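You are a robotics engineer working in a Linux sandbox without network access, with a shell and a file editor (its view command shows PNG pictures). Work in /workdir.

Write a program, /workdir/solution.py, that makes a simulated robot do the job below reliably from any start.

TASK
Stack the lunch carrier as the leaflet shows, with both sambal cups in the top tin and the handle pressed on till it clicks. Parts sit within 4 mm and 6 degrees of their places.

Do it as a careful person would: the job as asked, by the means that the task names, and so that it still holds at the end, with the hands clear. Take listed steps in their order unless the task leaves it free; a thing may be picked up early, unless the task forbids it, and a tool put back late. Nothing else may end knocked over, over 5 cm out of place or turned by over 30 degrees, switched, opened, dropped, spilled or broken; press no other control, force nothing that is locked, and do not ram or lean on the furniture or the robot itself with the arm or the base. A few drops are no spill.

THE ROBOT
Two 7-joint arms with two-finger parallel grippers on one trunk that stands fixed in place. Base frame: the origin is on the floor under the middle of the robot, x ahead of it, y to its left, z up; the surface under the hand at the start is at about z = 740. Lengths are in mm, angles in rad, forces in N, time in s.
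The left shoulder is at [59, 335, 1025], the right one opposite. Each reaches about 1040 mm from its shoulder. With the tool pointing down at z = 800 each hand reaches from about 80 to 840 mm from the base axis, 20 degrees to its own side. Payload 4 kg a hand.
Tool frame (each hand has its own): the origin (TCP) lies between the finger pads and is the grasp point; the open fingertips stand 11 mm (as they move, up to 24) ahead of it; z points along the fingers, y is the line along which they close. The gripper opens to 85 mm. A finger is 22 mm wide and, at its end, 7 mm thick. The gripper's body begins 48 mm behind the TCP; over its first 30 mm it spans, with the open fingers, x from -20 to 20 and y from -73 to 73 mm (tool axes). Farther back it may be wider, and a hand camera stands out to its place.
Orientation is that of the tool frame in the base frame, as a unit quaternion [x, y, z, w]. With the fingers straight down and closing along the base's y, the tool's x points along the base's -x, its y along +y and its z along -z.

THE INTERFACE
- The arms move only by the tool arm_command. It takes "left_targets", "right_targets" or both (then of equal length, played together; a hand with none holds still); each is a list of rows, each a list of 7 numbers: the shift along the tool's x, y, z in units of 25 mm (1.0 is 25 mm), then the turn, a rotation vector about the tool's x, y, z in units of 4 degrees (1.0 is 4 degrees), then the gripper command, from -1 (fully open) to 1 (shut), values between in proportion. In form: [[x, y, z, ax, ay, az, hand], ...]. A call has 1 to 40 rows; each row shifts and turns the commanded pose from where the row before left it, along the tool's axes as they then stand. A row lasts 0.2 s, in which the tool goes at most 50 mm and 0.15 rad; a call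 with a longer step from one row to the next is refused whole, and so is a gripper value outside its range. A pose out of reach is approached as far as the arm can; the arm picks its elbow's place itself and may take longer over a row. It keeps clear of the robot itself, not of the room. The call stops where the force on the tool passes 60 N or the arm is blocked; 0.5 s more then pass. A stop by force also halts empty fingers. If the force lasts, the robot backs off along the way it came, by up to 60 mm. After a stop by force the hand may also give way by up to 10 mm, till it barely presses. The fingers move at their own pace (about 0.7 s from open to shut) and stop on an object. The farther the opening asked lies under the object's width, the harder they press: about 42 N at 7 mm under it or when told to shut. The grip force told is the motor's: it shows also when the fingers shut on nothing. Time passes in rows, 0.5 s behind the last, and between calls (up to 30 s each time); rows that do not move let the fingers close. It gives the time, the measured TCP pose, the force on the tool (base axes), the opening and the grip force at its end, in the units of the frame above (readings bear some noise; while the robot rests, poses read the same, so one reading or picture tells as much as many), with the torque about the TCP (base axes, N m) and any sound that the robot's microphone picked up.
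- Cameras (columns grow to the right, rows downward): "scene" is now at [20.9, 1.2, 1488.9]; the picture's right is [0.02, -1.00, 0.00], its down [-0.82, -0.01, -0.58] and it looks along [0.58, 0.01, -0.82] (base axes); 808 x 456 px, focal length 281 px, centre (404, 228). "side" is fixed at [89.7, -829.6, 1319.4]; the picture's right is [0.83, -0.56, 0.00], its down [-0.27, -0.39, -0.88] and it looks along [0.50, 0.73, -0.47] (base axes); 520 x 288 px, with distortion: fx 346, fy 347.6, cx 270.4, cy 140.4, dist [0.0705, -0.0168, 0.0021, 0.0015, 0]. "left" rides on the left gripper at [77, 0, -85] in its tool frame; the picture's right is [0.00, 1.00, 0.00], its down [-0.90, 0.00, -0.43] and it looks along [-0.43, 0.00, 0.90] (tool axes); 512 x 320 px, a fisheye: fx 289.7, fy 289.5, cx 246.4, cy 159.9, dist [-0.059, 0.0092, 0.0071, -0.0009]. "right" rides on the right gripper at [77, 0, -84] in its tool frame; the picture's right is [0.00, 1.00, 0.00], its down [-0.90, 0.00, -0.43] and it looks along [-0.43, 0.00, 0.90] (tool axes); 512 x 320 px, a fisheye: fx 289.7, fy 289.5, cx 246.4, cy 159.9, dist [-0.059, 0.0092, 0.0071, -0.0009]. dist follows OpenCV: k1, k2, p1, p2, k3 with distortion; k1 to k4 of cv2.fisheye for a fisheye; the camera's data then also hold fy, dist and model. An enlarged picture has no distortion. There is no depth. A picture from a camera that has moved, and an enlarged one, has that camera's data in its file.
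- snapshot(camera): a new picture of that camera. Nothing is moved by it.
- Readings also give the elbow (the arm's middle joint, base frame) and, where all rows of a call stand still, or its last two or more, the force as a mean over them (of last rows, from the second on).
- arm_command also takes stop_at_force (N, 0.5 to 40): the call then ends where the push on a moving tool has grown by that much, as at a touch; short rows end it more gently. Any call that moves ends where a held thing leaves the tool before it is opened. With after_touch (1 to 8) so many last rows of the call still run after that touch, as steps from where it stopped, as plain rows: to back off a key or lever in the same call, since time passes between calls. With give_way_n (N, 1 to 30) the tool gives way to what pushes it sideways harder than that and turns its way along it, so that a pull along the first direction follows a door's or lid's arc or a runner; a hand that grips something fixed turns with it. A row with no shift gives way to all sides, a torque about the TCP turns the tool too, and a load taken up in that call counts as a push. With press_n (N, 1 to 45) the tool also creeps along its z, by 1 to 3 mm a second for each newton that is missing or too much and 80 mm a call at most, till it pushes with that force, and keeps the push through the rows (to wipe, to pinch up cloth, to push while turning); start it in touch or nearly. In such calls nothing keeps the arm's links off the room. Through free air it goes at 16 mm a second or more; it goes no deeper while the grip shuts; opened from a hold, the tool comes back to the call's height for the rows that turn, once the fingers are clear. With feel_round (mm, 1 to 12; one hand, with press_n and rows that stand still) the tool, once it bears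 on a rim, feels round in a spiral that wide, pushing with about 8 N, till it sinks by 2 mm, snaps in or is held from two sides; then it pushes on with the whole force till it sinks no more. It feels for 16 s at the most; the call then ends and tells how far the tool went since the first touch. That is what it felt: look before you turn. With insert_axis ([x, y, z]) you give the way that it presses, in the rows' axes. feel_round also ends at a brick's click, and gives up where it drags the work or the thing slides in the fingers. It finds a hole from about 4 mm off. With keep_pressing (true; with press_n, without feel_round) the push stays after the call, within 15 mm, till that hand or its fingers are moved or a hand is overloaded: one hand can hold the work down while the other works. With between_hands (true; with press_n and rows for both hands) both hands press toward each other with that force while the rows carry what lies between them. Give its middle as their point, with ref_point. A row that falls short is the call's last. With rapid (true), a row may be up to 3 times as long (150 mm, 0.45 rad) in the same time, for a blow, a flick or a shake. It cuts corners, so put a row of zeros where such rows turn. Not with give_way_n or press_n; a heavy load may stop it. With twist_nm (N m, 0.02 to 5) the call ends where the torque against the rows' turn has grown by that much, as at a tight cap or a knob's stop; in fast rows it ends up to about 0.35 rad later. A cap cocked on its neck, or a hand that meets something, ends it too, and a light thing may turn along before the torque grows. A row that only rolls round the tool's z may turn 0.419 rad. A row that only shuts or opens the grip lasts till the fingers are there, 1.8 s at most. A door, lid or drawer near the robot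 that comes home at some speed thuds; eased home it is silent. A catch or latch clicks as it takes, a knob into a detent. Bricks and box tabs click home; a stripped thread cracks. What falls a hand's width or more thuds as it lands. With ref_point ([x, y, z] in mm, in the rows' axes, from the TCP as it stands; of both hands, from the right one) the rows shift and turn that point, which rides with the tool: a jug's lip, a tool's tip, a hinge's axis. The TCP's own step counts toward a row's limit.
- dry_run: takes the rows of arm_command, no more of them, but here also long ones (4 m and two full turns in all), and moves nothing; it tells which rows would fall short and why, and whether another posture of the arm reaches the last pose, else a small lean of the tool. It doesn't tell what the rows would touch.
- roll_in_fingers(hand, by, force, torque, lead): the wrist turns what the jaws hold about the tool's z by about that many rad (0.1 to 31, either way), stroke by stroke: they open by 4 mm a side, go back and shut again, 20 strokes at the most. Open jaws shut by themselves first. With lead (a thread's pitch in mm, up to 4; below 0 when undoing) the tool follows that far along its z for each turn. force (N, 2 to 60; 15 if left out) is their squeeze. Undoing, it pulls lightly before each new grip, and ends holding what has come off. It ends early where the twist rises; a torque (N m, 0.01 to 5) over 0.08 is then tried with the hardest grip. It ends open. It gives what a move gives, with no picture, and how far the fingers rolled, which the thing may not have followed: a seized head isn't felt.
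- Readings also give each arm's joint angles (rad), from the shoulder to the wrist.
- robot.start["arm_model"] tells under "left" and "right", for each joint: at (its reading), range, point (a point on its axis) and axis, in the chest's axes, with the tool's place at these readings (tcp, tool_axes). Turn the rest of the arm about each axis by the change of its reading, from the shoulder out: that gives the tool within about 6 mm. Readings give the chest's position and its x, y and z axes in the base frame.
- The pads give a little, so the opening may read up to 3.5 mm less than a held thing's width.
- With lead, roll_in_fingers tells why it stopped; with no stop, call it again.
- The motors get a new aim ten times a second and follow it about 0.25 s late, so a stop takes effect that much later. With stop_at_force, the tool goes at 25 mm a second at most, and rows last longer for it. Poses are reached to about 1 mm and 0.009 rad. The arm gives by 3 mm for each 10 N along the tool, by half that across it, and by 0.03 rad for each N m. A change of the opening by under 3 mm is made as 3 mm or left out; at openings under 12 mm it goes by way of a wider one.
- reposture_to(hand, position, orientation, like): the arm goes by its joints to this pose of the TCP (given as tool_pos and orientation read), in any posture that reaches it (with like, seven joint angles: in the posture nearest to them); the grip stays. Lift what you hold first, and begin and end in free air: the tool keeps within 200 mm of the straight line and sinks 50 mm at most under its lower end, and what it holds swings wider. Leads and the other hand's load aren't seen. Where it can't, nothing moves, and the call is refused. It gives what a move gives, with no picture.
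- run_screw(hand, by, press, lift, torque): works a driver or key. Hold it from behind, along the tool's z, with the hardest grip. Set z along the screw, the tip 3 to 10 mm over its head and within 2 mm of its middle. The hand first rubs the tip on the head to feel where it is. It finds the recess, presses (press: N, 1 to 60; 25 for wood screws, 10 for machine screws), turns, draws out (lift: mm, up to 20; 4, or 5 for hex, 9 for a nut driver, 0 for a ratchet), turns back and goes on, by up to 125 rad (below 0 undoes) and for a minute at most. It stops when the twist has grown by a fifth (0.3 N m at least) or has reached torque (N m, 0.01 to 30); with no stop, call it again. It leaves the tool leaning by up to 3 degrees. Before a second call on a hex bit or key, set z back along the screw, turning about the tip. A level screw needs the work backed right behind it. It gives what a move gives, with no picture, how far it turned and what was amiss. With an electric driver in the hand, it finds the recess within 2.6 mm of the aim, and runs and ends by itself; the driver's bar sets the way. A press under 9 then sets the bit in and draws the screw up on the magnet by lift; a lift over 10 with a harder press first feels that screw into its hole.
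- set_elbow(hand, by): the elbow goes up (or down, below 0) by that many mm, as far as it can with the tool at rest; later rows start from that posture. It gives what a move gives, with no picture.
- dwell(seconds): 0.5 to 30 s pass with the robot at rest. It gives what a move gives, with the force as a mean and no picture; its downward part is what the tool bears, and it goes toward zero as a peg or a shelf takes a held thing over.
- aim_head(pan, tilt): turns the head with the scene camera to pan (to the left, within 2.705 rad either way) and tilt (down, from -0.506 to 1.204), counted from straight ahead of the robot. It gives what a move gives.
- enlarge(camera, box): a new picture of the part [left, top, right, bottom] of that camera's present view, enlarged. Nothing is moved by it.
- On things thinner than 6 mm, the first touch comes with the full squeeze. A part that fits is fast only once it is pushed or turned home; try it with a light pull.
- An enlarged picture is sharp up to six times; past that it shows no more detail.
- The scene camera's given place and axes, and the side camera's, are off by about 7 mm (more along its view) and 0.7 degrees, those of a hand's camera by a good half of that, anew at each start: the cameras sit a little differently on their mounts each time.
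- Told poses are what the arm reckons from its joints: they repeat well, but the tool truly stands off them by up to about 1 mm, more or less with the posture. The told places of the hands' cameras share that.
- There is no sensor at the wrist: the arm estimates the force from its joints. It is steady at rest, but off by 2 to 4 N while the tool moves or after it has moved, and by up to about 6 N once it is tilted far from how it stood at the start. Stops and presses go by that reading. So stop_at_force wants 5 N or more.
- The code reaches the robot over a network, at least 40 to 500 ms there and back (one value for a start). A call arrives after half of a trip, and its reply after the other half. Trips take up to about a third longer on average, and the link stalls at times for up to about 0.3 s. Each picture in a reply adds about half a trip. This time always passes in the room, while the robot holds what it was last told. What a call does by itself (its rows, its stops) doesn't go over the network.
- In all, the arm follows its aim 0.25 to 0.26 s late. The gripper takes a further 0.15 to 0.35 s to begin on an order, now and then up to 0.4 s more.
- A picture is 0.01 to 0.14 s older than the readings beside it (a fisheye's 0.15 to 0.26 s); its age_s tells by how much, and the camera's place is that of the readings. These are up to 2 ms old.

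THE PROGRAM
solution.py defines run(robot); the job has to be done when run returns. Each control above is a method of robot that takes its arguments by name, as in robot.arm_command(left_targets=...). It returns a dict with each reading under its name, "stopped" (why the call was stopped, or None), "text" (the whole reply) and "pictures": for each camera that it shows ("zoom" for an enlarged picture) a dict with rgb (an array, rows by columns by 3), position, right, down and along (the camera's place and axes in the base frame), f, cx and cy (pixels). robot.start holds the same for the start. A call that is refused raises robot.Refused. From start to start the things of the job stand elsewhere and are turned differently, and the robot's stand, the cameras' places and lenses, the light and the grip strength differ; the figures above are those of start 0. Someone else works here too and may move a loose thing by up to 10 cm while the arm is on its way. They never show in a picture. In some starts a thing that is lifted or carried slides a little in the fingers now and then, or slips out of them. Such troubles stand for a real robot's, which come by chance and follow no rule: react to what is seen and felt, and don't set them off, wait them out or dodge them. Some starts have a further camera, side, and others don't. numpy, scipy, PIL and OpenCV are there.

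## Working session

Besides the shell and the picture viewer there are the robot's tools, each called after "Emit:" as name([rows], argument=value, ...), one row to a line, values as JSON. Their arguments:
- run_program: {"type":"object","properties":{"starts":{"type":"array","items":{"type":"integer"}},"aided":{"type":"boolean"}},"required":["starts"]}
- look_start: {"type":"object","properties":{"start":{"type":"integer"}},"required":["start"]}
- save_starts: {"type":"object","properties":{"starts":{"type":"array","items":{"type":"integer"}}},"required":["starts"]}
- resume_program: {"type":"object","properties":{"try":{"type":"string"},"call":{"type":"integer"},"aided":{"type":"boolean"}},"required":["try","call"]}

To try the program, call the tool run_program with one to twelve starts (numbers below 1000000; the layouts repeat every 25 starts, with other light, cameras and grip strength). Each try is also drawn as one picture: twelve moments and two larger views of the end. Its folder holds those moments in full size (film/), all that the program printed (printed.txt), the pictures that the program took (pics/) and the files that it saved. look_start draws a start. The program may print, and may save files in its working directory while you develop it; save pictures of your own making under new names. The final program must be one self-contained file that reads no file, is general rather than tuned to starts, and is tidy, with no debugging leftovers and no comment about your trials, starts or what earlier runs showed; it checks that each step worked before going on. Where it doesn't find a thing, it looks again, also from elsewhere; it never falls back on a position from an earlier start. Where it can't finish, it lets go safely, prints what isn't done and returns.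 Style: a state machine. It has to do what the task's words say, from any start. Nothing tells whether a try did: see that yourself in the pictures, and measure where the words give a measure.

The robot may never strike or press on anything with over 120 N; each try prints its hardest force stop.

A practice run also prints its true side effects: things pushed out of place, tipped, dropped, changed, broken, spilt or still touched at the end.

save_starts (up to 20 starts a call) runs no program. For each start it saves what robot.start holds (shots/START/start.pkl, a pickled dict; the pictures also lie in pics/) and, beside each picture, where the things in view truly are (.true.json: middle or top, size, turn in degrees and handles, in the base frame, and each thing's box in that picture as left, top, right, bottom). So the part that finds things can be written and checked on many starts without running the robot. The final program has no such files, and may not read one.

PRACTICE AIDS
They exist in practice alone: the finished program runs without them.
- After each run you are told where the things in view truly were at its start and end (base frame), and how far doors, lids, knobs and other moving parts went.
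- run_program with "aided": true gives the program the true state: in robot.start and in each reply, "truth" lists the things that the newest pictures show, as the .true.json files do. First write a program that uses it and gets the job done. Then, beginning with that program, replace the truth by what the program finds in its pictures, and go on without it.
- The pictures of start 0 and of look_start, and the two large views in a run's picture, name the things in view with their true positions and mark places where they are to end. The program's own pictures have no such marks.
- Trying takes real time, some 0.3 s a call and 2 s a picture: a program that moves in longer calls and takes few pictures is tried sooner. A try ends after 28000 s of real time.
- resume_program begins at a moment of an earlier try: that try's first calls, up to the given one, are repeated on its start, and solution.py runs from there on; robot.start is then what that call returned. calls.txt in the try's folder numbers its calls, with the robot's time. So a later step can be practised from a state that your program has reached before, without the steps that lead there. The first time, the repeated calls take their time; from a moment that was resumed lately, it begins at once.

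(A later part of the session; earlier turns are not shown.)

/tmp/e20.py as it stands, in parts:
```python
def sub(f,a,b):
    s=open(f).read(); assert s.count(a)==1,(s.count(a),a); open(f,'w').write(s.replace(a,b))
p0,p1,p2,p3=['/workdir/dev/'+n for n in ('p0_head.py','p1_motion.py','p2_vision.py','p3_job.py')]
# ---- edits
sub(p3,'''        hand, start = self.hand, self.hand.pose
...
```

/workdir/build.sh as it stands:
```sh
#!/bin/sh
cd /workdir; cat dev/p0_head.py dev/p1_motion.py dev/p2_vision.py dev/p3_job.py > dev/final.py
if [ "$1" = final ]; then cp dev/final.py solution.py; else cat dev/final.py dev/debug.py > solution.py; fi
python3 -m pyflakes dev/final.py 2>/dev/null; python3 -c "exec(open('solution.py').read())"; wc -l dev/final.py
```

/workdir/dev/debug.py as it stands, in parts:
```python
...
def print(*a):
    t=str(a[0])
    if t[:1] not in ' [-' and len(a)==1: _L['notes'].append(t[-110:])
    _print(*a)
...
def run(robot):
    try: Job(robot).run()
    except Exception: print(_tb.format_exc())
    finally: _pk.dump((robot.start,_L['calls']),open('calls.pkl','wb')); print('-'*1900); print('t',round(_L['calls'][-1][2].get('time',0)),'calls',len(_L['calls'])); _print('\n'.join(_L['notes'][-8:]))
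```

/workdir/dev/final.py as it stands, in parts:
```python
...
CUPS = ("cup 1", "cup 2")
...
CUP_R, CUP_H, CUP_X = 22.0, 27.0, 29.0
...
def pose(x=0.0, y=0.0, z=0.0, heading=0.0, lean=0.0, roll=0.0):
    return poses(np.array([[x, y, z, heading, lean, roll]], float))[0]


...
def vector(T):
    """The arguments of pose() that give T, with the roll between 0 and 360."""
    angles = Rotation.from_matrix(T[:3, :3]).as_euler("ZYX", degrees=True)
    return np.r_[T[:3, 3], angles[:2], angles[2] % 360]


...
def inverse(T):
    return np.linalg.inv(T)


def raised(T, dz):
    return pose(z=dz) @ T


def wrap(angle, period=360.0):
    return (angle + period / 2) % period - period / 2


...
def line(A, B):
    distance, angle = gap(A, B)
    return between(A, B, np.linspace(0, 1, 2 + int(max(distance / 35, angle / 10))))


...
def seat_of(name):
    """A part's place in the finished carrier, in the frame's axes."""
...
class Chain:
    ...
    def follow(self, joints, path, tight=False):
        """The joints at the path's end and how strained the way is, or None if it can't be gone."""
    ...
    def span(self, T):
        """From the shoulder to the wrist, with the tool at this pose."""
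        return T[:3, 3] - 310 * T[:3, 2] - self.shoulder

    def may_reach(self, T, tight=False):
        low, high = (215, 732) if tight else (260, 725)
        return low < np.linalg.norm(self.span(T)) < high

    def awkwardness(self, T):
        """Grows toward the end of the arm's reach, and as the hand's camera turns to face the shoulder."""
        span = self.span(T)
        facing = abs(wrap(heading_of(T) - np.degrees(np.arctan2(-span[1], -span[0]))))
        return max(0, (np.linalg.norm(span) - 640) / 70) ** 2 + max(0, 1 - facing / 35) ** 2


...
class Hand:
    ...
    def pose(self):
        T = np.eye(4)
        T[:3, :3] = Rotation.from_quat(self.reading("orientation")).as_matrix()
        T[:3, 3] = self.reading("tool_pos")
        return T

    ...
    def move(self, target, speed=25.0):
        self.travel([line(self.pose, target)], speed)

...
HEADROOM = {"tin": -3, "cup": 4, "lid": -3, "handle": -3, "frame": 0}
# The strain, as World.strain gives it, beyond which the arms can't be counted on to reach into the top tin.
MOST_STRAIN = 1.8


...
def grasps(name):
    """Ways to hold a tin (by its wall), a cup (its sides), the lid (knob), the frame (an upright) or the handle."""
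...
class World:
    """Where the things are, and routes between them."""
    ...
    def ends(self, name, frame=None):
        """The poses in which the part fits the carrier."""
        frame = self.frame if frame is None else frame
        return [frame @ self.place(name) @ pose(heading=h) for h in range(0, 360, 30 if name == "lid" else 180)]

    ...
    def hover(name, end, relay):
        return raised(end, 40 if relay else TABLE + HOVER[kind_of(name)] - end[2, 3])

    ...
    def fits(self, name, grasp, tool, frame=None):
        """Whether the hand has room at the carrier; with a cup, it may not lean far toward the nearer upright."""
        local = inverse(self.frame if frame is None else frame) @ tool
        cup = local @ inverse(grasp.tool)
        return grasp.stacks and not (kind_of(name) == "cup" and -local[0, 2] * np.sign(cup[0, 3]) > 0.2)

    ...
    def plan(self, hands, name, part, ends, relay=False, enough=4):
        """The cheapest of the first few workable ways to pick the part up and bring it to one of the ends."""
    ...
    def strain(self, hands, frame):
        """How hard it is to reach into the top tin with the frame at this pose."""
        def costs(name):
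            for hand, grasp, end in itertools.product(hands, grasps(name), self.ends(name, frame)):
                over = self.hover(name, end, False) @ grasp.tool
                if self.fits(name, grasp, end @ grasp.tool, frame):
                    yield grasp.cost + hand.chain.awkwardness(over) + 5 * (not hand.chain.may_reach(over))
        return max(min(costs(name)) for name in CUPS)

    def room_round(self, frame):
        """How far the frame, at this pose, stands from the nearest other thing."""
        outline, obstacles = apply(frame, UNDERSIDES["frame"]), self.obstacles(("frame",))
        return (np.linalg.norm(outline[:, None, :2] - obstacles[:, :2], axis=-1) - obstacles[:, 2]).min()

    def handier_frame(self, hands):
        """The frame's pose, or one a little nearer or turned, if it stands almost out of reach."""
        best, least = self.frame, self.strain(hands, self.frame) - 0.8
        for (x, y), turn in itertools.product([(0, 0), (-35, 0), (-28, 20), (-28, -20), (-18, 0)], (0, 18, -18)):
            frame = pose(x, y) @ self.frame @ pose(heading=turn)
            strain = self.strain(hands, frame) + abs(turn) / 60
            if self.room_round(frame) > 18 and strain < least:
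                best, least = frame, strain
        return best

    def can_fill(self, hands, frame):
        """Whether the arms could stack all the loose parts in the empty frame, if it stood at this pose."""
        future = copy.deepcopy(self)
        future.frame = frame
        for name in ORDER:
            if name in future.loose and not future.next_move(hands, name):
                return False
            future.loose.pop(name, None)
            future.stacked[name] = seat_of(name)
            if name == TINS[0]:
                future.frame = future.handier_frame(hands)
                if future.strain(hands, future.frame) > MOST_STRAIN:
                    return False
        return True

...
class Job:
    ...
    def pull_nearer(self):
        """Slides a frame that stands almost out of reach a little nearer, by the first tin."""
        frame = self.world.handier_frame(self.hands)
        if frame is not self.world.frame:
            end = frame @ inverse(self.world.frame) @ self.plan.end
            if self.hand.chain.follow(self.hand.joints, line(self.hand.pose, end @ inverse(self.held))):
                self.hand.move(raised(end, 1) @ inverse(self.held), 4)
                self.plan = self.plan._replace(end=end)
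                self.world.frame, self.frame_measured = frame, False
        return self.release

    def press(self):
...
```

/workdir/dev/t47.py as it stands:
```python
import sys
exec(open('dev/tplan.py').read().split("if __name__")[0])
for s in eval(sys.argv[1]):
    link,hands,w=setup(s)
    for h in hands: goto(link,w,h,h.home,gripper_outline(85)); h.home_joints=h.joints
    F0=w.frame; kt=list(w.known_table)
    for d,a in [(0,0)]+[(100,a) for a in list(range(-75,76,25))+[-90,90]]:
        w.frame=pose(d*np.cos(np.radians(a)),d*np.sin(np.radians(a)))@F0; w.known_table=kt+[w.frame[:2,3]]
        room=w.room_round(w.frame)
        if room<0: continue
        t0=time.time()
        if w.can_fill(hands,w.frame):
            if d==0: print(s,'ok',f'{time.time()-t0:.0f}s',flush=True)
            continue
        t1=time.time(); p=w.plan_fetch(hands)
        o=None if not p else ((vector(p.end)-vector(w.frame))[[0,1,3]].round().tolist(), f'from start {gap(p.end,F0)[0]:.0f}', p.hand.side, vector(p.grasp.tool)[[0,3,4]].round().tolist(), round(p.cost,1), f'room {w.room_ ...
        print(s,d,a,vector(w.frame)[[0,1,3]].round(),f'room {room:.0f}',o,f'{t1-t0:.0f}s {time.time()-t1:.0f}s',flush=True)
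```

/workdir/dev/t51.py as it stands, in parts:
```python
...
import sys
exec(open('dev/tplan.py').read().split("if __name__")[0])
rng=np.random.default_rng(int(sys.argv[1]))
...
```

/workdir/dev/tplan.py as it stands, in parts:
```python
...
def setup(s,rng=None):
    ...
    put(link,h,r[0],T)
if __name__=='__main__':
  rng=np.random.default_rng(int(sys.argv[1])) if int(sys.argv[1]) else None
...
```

```bash
cd /workdir; cat /tmp/t51_1.txt; grep -v "fit#\|^-----" runs/040_start169/printed.txt | sed -n '/cup 1 survey/,$p' | cut -c1-170 | head -170
```

```text
0 [468. 237. -83.]  2s
1 [636. -35. -84.]  3s
2 [592. 136.  94.]  4s
3 [639.  56.  24.]  3s
4 [562.  29.   7.]  2s
5 [617.  49. 168.]  3s
6 [694.  17.   3.]  3s
7 [616. 114. -90.]  3s
8 [ 604.   50. -119.]  2s
9 [469. -71.  68.]  2s
10 [667. -53.  81.]  3s
11 [ 618.  -27. -113.]  2s
12 [496.  72.  -4.]  3s
13 [635. -84. 162.]  3s
14 [699. -90.  -3.]  3s
15 [652.  -4.   7.]  3s
16 [ 659.  100. -112.]  3s
17 [ 651. -122.   57.]  21s
18 [390. 193.  -9.]  2s
19 [ 678.  124. -119.]  3s
20 [ 497.   13. -102.]  2s
21 [461.  -1.  87.]  2s
22 [595.  69. 174.]  2s
23 [ 544.   36. -177.]  3s
24 [646. -50.  89.]  2s
[371s #164] cup 1 survey
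      seen 5 of 5 missing set()
[375s #167] cup 1 choose
      plan right relay 0.4 lean 10.0 end [470.   0. 767.   0.]
[375s #167] cup 1 look
[389s #171] cup 1 take
[396s #176] cup 1 carry
[402s #177] cup 1 set_down
[409s #182] cup 1 survey
      seen 5 of 5 missing set()
[418s #186] cup 1 choose
      plan left  3.4 lean 27.0 end [ 700.   144.2  946.  -115.9]
[418s #186] cup 1 look
[432s #190] cup 1 take
[439s #195] cup 1 carry
[445s #196] cup 1 align
      off [-0.1  0.3 54.5 -0.1 -0.   0.1] F [-1.2 -0.6 -1.7] w 42.3
[447s #199] cup 1 seat
      off [-0.5 -0.1  0.3  0.5  0.1  0.2] F [-1.6  0.9  3. ] w 42.3
[453s #202] cup 1 release
[457s #204] cup 1 inspect
[460s #206] cup 2 survey
      seen 4 of 4 missing set()
[465s #209] cup 2 choose
cup 2, choose: no arm can bring it to the carrier
[465s #209] cup 2 recover
[465s #209] cup 2 survey
      seen 4 of 4 missing set()
[465s #211] cup 2 choose
      plan right relay 0.1 lean 0.0 end [490.   0. 767.   0.]
[465s #211] cup 2 look
[497s #215] cup 2 take
[504s #220] cup 2 carry
[508s #221] cup 2 set_down
[515s #226] cup 2 survey
      seen 4 of 4 missing set()
[520s #229] cup 2 choose
      plan left  2.3 lean 10.0 end [ 674.6   92.8  946.  -115.8]
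[520s #229] cup 2 look
[537s #233] cup 2 take
[544s #238] cup 2 carry
cup 2, carry: no way for the left arm
[544s #238] cup 2 recover
[544s #239] cup 2 survey
      seen 3 of 3 missing set()
[551s #242] cup 2 choose
      plan left relay 0 lean 8.0 end [490.   0. 767.   0.]
[551s #242] cup 2 carry
[562s #243] cup 2 set_down
[570s #248] cup 2 survey
      seen 4 of 4 missing set()
[574s #251] cup 2 choose
      plan left  2.3 lean 10.0 end [ 674.6   92.8  946.  -115.8]
[574s #251] cup 2 look
[592s #255] cup 2 take
[599s #260] cup 2 carry
      STOPPED stopped in row 5 (left hand): the held thing left the tool; the commanded pose is now the measured one
cup 2, carry: the left arm was stopped in row 5 (left hand): the held thing left the tool; the commanded pose is now the measured one
[600s #261] cup 2 recover
[604s #263] cup 2 survey
      seen 4 of 4 missing set()
[608s #266] cup 2 choose
      plan left  2.2 lean -10.0 end [674.6  92.8 946.   64.2]
[608s #266] cup 2 look
[627s #270] cup 2 take
[634s #275] cup 2 carry
cup 2, carry: no way for the left arm
[634s #275] cup 2 recover
[634s #276] cup 2 survey
      seen 3 of 3 missing set()
[641s #279] cup 2 choose
      plan left relay 0 lean -10.0 end [490.   0. 767.   0.]
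[641s #279] cup 2 carry
[653s #280] cup 2 set_down
[661s #285] cup 2 survey
      seen 4 of 4 missing set()
[665s #288] cup 2 choose
      plan left  2.2 lean -10.0 end [674.6  92.8 946.   64.2]
[665s #288] cup 2 look
[685s #292] cup 2 take
[692s #297] cup 2 carry
[698s #298] cup 2 align
      off [-0.  -0.9 55.  -0.2 -0.3 -0.3] F [ 0.4 -1.   0.4] w 42.3
[699s #300] cup 2 seat
      off [ 0.2 -0.2 -0.5  0.3 -0.3 -0.3] F [ 0.1 -0.3  2.7] w 42.3
[705s #303] cup 2 release
[708s #305] cup 2 inspect
[712s #307] lid survey
      seen 3 of 3 missing set()
[716s #310] lid choose
      plan left  0.4 lean 15.0 end [ 687.5  118.5  960.  -175.8]
[716s #310] lid look
[730s #314] lid take
[737s #319] lid carry
      heard thud
      STOPPED stopped in row 15 (left hand): the held thing left the tool; the commanded pose is now the measured one
lid, carry: the left arm was stopped in row 15 (left hand): the held thing left the tool; the commanded pose is now the measured one
[741s #320] lid recover
[745s #322] lid survey
      seen 3 of 3 missing set()
[749s #325] lid choose
      plan left  0.4 lean 15.0 end [ 687.5  118.5  960.  -175.8]
[749s #325] lid look
[762s #329] lid take
[770s #334] lid carry
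[776s #335] lid align
      off [ 0.1 -0.1 47.4  0.2  0.   0.1] F [ 1.8  1.2 -1.6] w 21.6
[782s #339] lid seat
      off [ 0.3  0.2 -0.3  0.1  0.1 -0. ] F [1.  1.8 3.8] w 21.6
[788s #342] lid release
[792s #344] lid inspect
[793s #346] handle survey
      seen 2 of 2 missing set()
[797s #349] handle choose
      plan left relay 6.1 lean 1.0 end [470.   0. 748.   0.]
[797s #349] handle look
[812s #353] handle take
[819s #358] handle carry
      heard thud
      STOPPED stopped in row 12 (left hand): the held thing left the tool; the commanded pose is now the measured one
handle, carry: the left arm was stopped in row 12 (left hand): the held thing left the tool; the commanded pose is now the measured one
[822s #359] handle recover
[826s #361] handle survey
      seen 2 of 2 missing set()
[832s #364] handle choose
      plan left  0.8 lean 0.0 end [ 687.6  117.9 1027.    64. ]
[832s #364] handle look
[844s #368] handle take
[851s #373] handle carry
[858s #374] handle align
      off [ 0.  -0.6 30.   0.1  0.1 -0.3] F [ 3.   1.8 -2.2] w 16.1
[860s #377] handle thread
      off [-0.3  0.1  9.1 -0.   0.2 -0.1] F [2.  2.3 0.6] w 16.1
[866s #382] handle seat
      off [ 0.5 -0.6  1.9 -0.   0.2 -0.3] F [2.9 5.3 5.1] w 16.1
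[868s #383] handle press
      heard snap
      off [ 1.1 -0.3  0.3 -0.3  0.3 -0.9] F [2.  4.6 6.4] w 16.1
[889s #391] handle release
[894s #393] handle inspect
[894s #394] None finish
The lunch carrier is stacked and its handle is fast.
t 903 calls 396
cup 2, choose: no arm can bring it to the carrier
cup 2, carry: no way for the left arm
arm was stopped in row 5 (left hand): the held thing left the tool; the commanded pose is now the measured one
cup 2, carry: no way for the left arm
rm was stopped in row 15 (left hand): the held thing left the tool; the commanded pose is now the measured one
rm was stopped in row 12 (left hand): the held thing left the tool; the commanded pose is now the measured one
The lunch carrier is stacked and its handle is fast.
```

View /workdir/runs/040_start169/film.png

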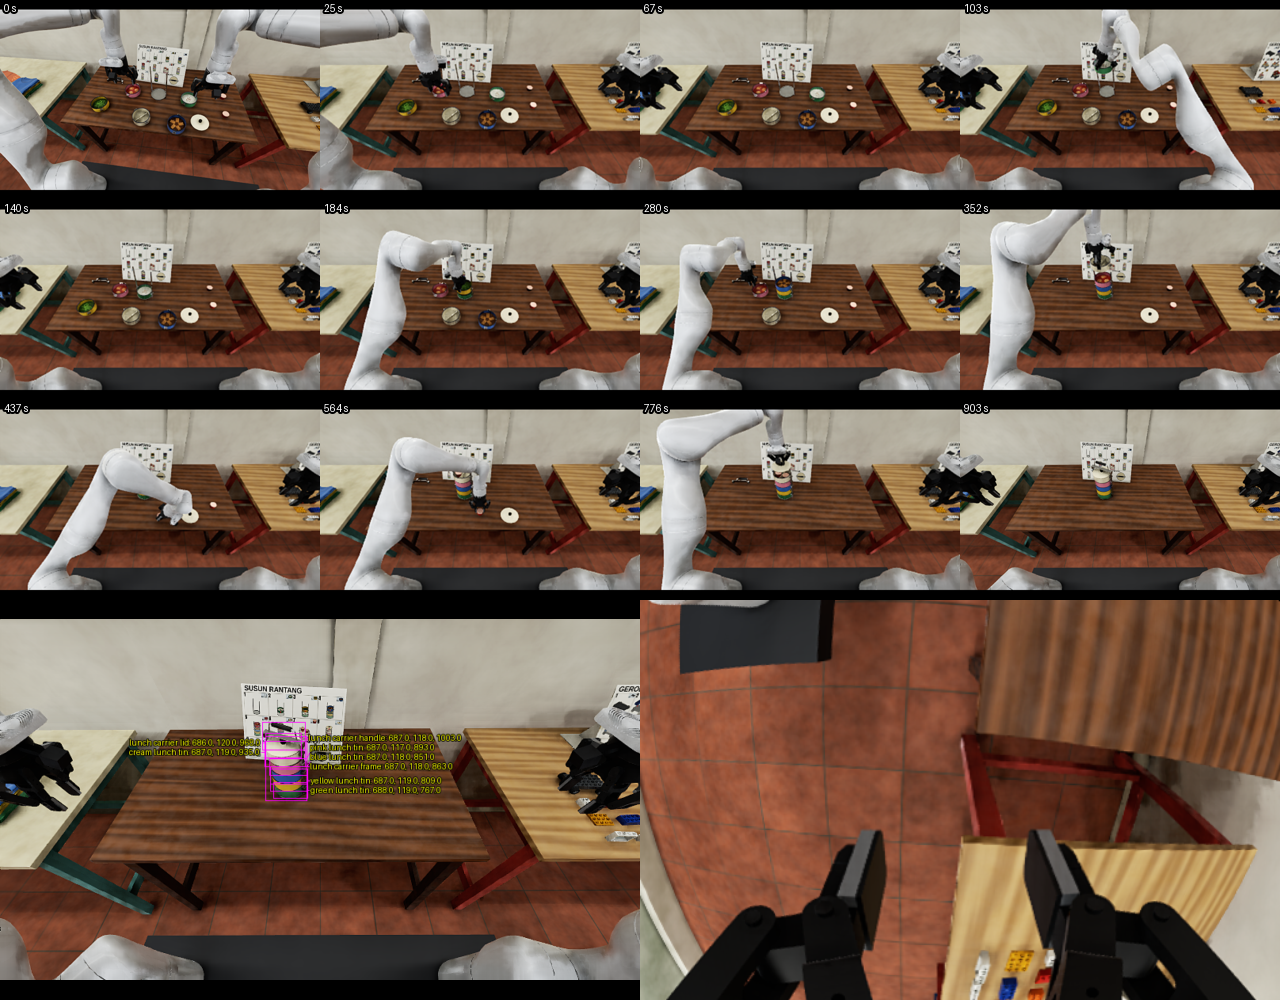

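```bash
cd /workdir && cat > dev/t52.py <<'EOF'
# offline: reach margin for the cups, per layout and per pull
import sys
exec(open('dev/tplan.py').read().split("if __name__")[0])
def margin(w,hands,F,maxlean=30):
    out=[]
    for n in CUPS:
        best=-999
        for h,g,end in itertools.product(hands,grasps(n),w.ends(n,F)):
            if w.fits(n,g,end@g.tool,F) and abs(vector(g.tool)[4])<maxlean:
                best=max(best,725-np.linalg.norm(h.chain.span(raised(w.hover(n,end,False),25)@g.tool)))
        out.append(best)
    return min(out)
for s in range(25):
    link,hands,w=setup(s); del w.loose['green']; w.stacked['green']=seat_of('green')
    F=w.handier_frame(hands); d=wrap(vector(F)-vector(w.frame))[[0,1,3]].round()
    line_=f'{s:2} {vector(w.frame)[[0,1,3]].round()} m0 {margin(w,hands,w.frame):.0f} strain {w.strain(hands,w.frame):.1f} | pull {d} m {margin(w,hands,F):.0f} strain {w.strain(hands,F):.1f}'
    if margin(w,hands,F)<30:
        opts=[]
        for (x,y),t in itertools.product([(-42,0),(-36,22),(-36,-22),(-24,34),(-24,-34),(-35,0),(-28,20),(-28,-20),(-18,0),(0,0)],(0,18,-18,24,-24)):
            G=pose(x,y)@w.frame@pose(heading=t)
            opts.append((round(margin(w,hands,G)),x,y,t,round(w.room_round(G)),round(w.strain(hands,G),1)))
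        line_+='\n      '+str([o for o in sorted(opts,reverse=True) if o[4]>18][:5])+'\n      '+str([o for o in sorted(opts,reverse=True) if o[4]<=18][:3])
    print(line_,flush=True)
EOF
python3 dev/t52.py
```

```text
 0 [469. 236. -83.] m0 216 strain 0.0 | pull [0. 0. 0.] m 216 strain 0.0
 1 [671. -35. -84.] m0 13 strain 2.1 | pull [-35.   0.   0.] m 44 strain 1.0
 2 [595. 136.  94.] m0 97 strain 0.0 | pull [0. 0. 0.] m 97 strain 0.0
 3 [640.  56.  24.] m0 52 strain 0.8 | pull [0. 0. 0.] m 52 strain 0.8
 4 [564.  27.   8.] m0 110 strain 0.3 | pull [0. 0. 0.] m 110 strain 0.3
 5 [611.  47. 169.] m0 98 strain 0.4 | pull [0. 0. 0.] m 98 strain 0.4
 6 [695.  20.   2.] m0 15 strain 1.6 | pull [0. 0. 0.] m 15 strain 1.6
      [(63, -36, 22, -24, 35, np.float64(1.0)), (62, -36, 22, -18, 33, np.float64(1.0)), (58, -24, 34, -24, 47, np.float64(1.0)), (58, -42, 0, -24, 29, np.float64(1.0)), (57, -24, 34, -18, 46, np.float64(1.0))]
      []
 7 [615. 114. -89.] m0 74 strain 0.3 | pull [0. 0. 0.] m 74 strain 0.3
 8 [ 605.   53. -119.] m0 52 strain 0.4 | pull [0. 0. 0.] m 52 strain 0.4
 9 [470. -73.  67.] m0 200 strain 0.0 | pull [0. 0. 0.] m 200 strain 0.0
10 [704. -54.  98.] m0 -16 strain 8.0 | pull [-35.   0. -18.] m 22 strain 1.5
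      [(35, -36, -22, -24, 55, np.float64(1.2)), (34, -42, 0, -24, 36, np.float64(1.3)), (28, -24, -34, -24, 65, np.float64(1.4)), (28, -28, -20, -24, 51, np.float64(1.4)), (28, -35, 0, -24, 33, np.float64(1.3))]
      [(23, -36, 22, -24, 13, np.float64(1.5)), (17, -28, 20, -24, 12, np.float64(1.6)), (16, -36, 22, -18, 12, np.float64(1.6))]
11 [ 620.  -22. -114.] m0 67 strain 0.7 | pull [0. 0. 0.] m 67 strain 0.7
12 [498.  73.  -3.] m0 185 strain 0.0 | pull [0. 0. 0.] m 185 strain 0.0
13 [635. -85. 163.] m0 76 strain 0.5 | pull [0. 0. 0.] m 76 strain 0.5
14 [699. -90.  -2.] m0 39 strain 1.2 | pull [0. 0. 0.] m 39 strain 1.2
15 [655.   0.   8.] m0 41 strain 1.2 | pull [0. 0. 0.] m 41 strain 1.2
16 [ 687.   76. -112.] m0 -20 strain 7.1 | pull [-28.  20.   0.] m 9 strain 1.0
      [(41, -36, 22, -24, 83, np.float64(0.8)), (40, -36, 22, 24, 86, np.float64(0.8)), (40, -42, 0, 24, 76, np.float64(0.8)), (37, -24, 34, -24, 96, np.float64(0.9)), (36, -42, 0, -24, 77, np.float64(0.8))]
      []
17 [ 654. -120.   56.] m0 83 strain 0.4 | pull [0. 0. 0.] m 83 strain 0.4
18 [390. 194. -11.] m0 305 strain 0.0 | pull [0. 0. 0.] m 305 strain 0.0
19 [ 710.  104. -117.] m0 -29 strain 7.6 | pull [-28.  20.   0.] m 1 strain 1.4
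      [(39, -36, 22, -24, 70, np.float64(1.0)), (35, -42, 0, -24, 88, np.float64(1.0)), (34, -24, 34, -24, 56, np.float64(1.1)), (32, -28, 20, -24, 71, np.float64(1.1)), (32, -36, 22, -18, 70, np.float64(1.0))]
      []
20 [ 496.   14. -101.] m0 147 strain 0.0 | pull [0. 0. 0.] m 147 strain 0.0
21 [463.   0.  88.] m0 182 strain 0.0 | pull [0. 0. 0.] m 182 strain 0.0
22 [595.  72. 174.] m0 118 strain 0.3 | pull [0. 0. 0.] m 118 strain 0.3
23 [ 546.   40. -178.] m0 134 strain 0.1 | pull [0. 0. 0.] m 134 strain 0.1
24 [675. -32.  89.] m0 -0 strain 2.0 | pull [-28. -20.   0.] m 30 strain 1.1
      [(63, -36, -22, -24, 43, np.float64(0.7)), (61, -42, 0, -24, 38, np.float64(0.8)), (57, -24, -34, -24, 52, np.float64(0.9)), (57, -36, -22, -18, 43, np.float64(0.8)), (56, -28, -20, -24, 51, np.float64(0.9))]
      [(48, -36, 22, -24, 17, np.float64(1.1)), (43, -36, 22, -18, 15, np.float64(1.1)), (37, -28, 20, -18, 18, np.float64(1.2))]
```

```bash
cd /workdir && cat > /tmp/e42.py <<'EOF'
exec(open('/tmp/e20.py').read().split('# ---- edits')[0])
sub(p1,'''        """How hard it is to reach into the top tin with the frame at this pose."""
        def costs(name):
            for hand, grasp, end in itertools.product(hands, grasps(name), self.ends(name, frame)):
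                over = self.hover(name, end, False) @ grasp.tool
                if self.fits(name, grasp, end @ grasp.tool, frame):
                    yield grasp.cost + hand.chain.awkwardness(over) + 5 * (not hand.chain.may_reach(over))
''','''        """How hard it is to lift a cup over the uprights with the frame at this pose; steep near the end of reach."""
        def costs(name):
            for hand, grasp, end in itertools.product(hands, grasps(name), self.ends(name, frame)):
                if self.fits(name, grasp, end @ grasp.tool, frame):
                    over = raised(self.hover(name, end, False), CUP_H) @ grasp.tool
                    stretch = max(0, np.linalg.norm(hand.chain.span(over)) - 700)
                    yield grasp.cost + hand.chain.awkwardness(over) + stretch / 8
''')
sub(p1,'MOST_STRAIN = 1.8','MOST_STRAIN = 2.8')
EOF
python3 /tmp/e42.py; awk 'length>120{print FILENAME": "FNR}' dev/p?_*.py; python3 dev/t52.py | grep -v "^      "
```

```text
 0 [469. 236. -83.] m0 216 strain 0.0 | pull [0. 0. 0.] m 216 strain 0.0
 1 [671. -35. -84.] m0 13 strain 4.5 | pull [-28. -20. -18.] m 46 strain 1.2
 2 [595. 136.  94.] m0 97 strain 0.2 | pull [0. 0. 0.] m 97 strain 0.2
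 3 [640.  56.  24.] m0 52 strain 1.2 | pull [0. 0. 0.] m 52 strain 1.2
 4 [564.  27.   8.] m0 110 strain 0.3 | pull [0. 0. 0.] m 110 strain 0.3
 5 [611.  47. 169.] m0 98 strain 0.5 | pull [0. 0. 0.] m 98 strain 0.5
 6 [695.  20.   2.] m0 15 strain 2.6 | pull [-28.  20.   0.] m 46 strain 1.3
 7 [615. 114. -89.] m0 74 strain 0.4 | pull [0. 0. 0.] m 74 strain 0.4
 8 [ 605.   53. -119.] m0 52 strain 0.7 | pull [0. 0. 0.] m 52 strain 0.7
 9 [470. -73.  67.] m0 200 strain 0.0 | pull [0. 0. 0.] m 200 strain 0.0
10 [704. -54.  98.] m0 -16 strain 9.1 | pull [-35.   0. -18.] m 22 strain 1.7
11 [ 620.  -22. -114.] m0 67 strain 0.9 | pull [0. 0. 0.] m 67 strain 0.9
12 [498.  73.  -3.] m0 185 strain 0.0 | pull [0. 0. 0.] m 185 strain 0.0
13 [635. -85. 163.] m0 76 strain 0.7 | pull [0. 0. 0.] m 76 strain 0.7
14 [699. -90.  -2.] m0 39 strain 1.4 | pull [0. 0. 0.] m 39 strain 1.4
15 [655.   0.   8.] m0 41 strain 1.3 | pull [0. 0. 0.] m 41 strain 1.3
16 [ 687.   76. -112.] m0 -20 strain 8.9 | pull [-35.   0.  18.] m 27 strain 1.6
17 [ 654. -120.   56.] m0 83 strain 0.6 | pull [0. 0. 0.] m 83 strain 0.6
18 [390. 194. -11.] m0 305 strain 0.0 | pull [0. 0. 0.] m 305 strain 0.0
19 [ 710.  104. -117.] m0 -29 strain 9.9 | pull [-28.  20. -18.] m 25 strain 1.6
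20 [ 496.   14. -101.] m0 147 strain 0.0 | pull [0. 0. 0.] m 147 strain 0.0
21 [463.   0.  88.] m0 182 strain 0.0 | pull [0. 0. 0.] m 182 strain 0.0
22 [595.  72. 174.] m0 118 strain 0.3 | pull [0. 0. 0.] m 118 strain 0.3
23 [ 546.   40. -178.] m0 134 strain 0.2 | pull [0. 0. 0.] m 134 strain 0.2
24 [675. -32.  89.] m0 -0 strain 5.0 | pull [-28. -20. -18.] m 50 strain 1.2
```

```bash
cd /workdir && cat > /tmp/e43.py <<'EOF'
exec(open('/tmp/e20.py').read().split('# ---- edits')[0])
sub(p1,'''    def handier_frame(self, hands):
        """The frame's pose, or one a little nearer or turned, if it stands almost out of reach."""
        best, least = self.frame, self.strain(hands, self.frame) - 0.8
        for (x, y), turn in itertools.product([(0, 0), (-35, 0), (-28, 20), (-28, -20), (-18, 0)], (0, 18, -18)):
            frame = pose(x, y) @ self.frame @ pose(heading=turn)
            strain = self.strain(hands, frame) + abs(turn) / 60
            if self.room_round(frame) > 18 and strain < least:
                best, least = frame, strain
        return best
''','''    def handier_frames(self, hands):
        """Free poses a little nearer or turned, the best first, if the frame stands almost out of reach."""
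        now, options = self.strain(hands, self.frame), []
        for (x, y), turn in itertools.product([(0, 0), (-35, 0), (-28, 20), (-28, -20), (-18, 0)], (0, 18, -18)):
            frame = pose(x, y) @ self.frame @ pose(heading=turn)
            if now > EASY_STRAIN and self.room_round(frame) > 18:
                options.append((self.strain(hands, frame) + abs(turn) / 60, frame))
        return [frame for strain, frame in sorted(options, key=lambda option: option[0]) if strain < now - 0.4]
''')
sub(p1,'''                future.frame = future.handier_frame(hands)
''','''                future.frame = next(iter(future.handier_frames(hands)), frame)
''')
sub(p1,'''# The strain, as World.strain gives it, beyond which the arms can't be counted on to reach into the top tin.
MOST_STRAIN = 2.8
''','''# Strains, as World.strain gives them, beyond which the frame is better slid nearer, and beyond which
# the arms can't be counted on to reach into the top tin.
EASY_STRAIN, MOST_STRAIN = 2.0, 2.8
''')
sub(p3,'''        frame = self.world.handier_frame(self.hands)
        if frame is not self.world.frame:
            end = frame @ inverse(self.world.frame) @ self.plan.end
            if self.hand.chain.follow(self.hand.joints, line(self.hand.pose, end @ inverse(self.held))):
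                self.hand.move(raised(end, 1) @ inverse(self.held), 4)
                self.plan = self.plan._replace(end=end)
                self.world.frame, self.frame_measured = frame, False
        return self.release
''','''        for frame in self.world.handier_frames(self.hands):
            end = frame @ inverse(self.world.frame) @ self.plan.end
            if self.hand.chain.follow(self.hand.joints, line(self.hand.pose, end @ inverse(self.held)), tight=True):
                self.hand.move(raised(end, 1) @ inverse(self.held), 4)
                self.plan = self.plan._replace(end=end)
                self.world.frame, self.frame_measured = frame, False
                break
        return self.release
''')
EOF
python3 /tmp/e43.py; awk 'length>120{print FILENAME": "FNR}' dev/p?_*.py; grep -n "handier_frame(" dev/*.py | cut -c1-120
sed -i 's/w\.handier_frame(hands)/next(iter(w.handier_frames(hands)),w.frame)/' dev/t5[12].py dev/tplan.py
python3 dev/t52.py | grep -v "^      " | grep -v "pull \[0. 0. 0.\]"
(time python3 dev/t47.py "[1,6,10,14,16,19,24]") 2>&1 | cut -c1-190
```

```text
dev/final.py:718:    def handier_frame(self, hands):
dev/final.py:738:                future.frame = future.handier_frame(hands)
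dev/final.py:1878:        frame = self.world.handier_frame(self.hands)
dev/t40.py:15:                f=w.handier_frame(hands)
dev/t41.py:15:                f=w.handier_frame(hands)
dev/t43.py:22:            F=w.handier_frame(hands)
dev/t44.py:11:            F=w.handier_frame(hands)
dev/t45.py:14:        F=w.handier_frame(hands); st2=st if F is None else w.strain(hands,F)
dev/t46.py:15:        F=w.handier_frame(hands); st2=st if F is None else w.strain(hands,F)
dev/t51.py:29:            F=w.handier_frame(hands)
dev/t52.py:15:    F=w.handier_frame(hands); d=wrap(vector(F)-vector(w.frame))[[0,1,3]].round()
dev/tplan.py:51:                    F=w.handier_frame(hands)
 1 [671. -35. -84.] m0 13 strain 4.5 | pull [-28. -20. -18.] m 46 strain 1.2
 6 [695.  20.   2.] m0 15 strain 2.6 | pull [-28.  20.   0.] m 46 strain 1.3
10 [704. -54.  98.] m0 -16 strain 9.1 | pull [-35.   0. -18.] m 22 strain 1.7
16 [ 687.   76. -112.] m0 -20 strain 8.9 | pull [-35.   0.  18.] m 27 strain 1.6
19 [ 710.  104. -117.] m0 -29 strain 9.9 | pull [-28.  20. -18.] m 25 strain 1.6
24 [675. -32.  89.] m0 -0 strain 5.0 | pull [-28. -20. -18.] m 50 strain 1.2
1 ok 1s
1 100 -25 [762. -77. -84.] room 26 ([-80.0, 0.0, -25.0], 'from start 44', 'right', [68.0, 90.0, -20.0], np.float64(0.5), 'room 53') 2s 2s
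1 100 0 [771. -35. -84.] room 20 ([-100.0, -40.0, -25.0], 'from start 40', 'right', [-68.0, 90.0, -40.0], np.float64(0.7), 'room 52') 3s 2s
1 100 -90 [ 671. -135.  -84.] room 17 ([-40.0, 40.0, 0.0], 'from start 72', 'right', [-68.0, 90.0, -20.0], np.float64(0.2), 'room 24') 2s 2s
6 ok 1s
10 ok 1s
10 100 -50 [ 768. -131.   98.] room 26 ([-120.0, 60.0, -25.0], 'from start 58', 'right', [-68.0, -90.0, -20.0], np.float64(0.4), 'room 24') 4s 2s
10 100 -25 [795. -96.  98.] room 26 ([-120.0, 40.0, -25.0], 'from start 29', 'right', [-68.0, -90.0, -40.0], np.float64(0.7), 'room 34') 4s 2s
10 100 0 [804. -54.  98.] room 17 ([-140.0, 0.0, -25.0], 'from start 40', 'right', [-68.0, -90.0, -40.0], np.float64(0.7), 'room 35') 4s 2s
10 100 25 [795. -12.  98.] room 24 ([-120.0, -40.0, -25.0], 'from start 29', 'right', [-68.0, -90.0, -40.0], np.float64(0.7), 'room 30') 4s 2s
14 ok 1s
14 100 -50 [ 763. -167.   -2.] room 14 ([-60.0, 80.0, 0.0], 'from start 5', 'right', [-68.0, 90.0, -20.0], np.float64(0.6), 'room 46') 0s 2s
14 100 -25 [ 790. -132.   -2.] room 12 ([-80.0, 40.0, 0.0], 'from start 11', 'right', [-68.0, 90.0, -40.0], np.float64(1.1), 'room 42') 0s 2s
14 100 0 [799. -90.  -2.] room 33 ([-80.0, 0.0, 0.0], 'from start 20', 'right', [-68.0, 90.0, -40.0], np.float64(1.3), 'room 47') 0s 2s
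14 100 25 [790. -48.  -2.] room 54 ([-100.0, -20.0, 0.0], 'from start 24', 'right', [-68.0, 90.0, -40.0], np.float64(1.2), 'room 63') 0s 2s
14 100 50 [763. -13.  -2.] room 81 ([-80.0, -40.0, 0.0], 'from start 40', 'right', [-68.0, 90.0, -40.0], np.float64(0.8), 'room 77') 0s 2s
16 ok 1s
16 100 -50 [ 751.   -1. -112.] room 13 ([-120.0, 20.0, 0.0], 'from start 79', 'left', [-68.0, 90.0, -40.0], np.float64(0.7), 'room 48') 0s 2s
16 100 -25 [ 778.   34. -112.] room 9 ([-140.0, 0.0, 0.0], 'from start 65', 'left', [-68.0, 90.0, -40.0], np.float64(0.7), 'room 59') 0s 3s
16 100 25 [ 778.  118. -112.] room 9 ([-140.0, 0.0, 0.0], 'from start 65', 'left', [68.0, 90.0, -20.0], np.float64(0.6), 'room 78') 5s 3s
16 100 50 [ 751.  153. -112.] room 35 ([-120.0, 20.0, 0.0], 'from start 112', 'left', [68.0, 90.0, -20.0], np.float64(0.2), 'room 58') 0s 3s
19 ok 2s
19 100 -75 [ 736.    7. -117.] room 19 ([-120.0, 60.0, 0.0], 'from start 101', 'right', [68.0, -90.0, 25.0], np.float64(0.6), 'room 71') 0s 2s
24 ok 1s
24 100 50 [739.  45.  89.] room 1 ([-80.0, -80.0, -25.0], 'from start 16', 'left', [68.0, -90.0, -20.0], np.float64(0.4), 'room 48') 0s 2s

real	1m28.802s
user	1m45.611s
sys	0m0.120s
```

```bash
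cd /workdir && sed -i "s/print('-'\*1900); //" dev/debug.py && ./build.sh && mkdir -p bak/c10pre && cp dev/p?_*.py bak/c10pre/
```

```text
2002 dev/final.py
```

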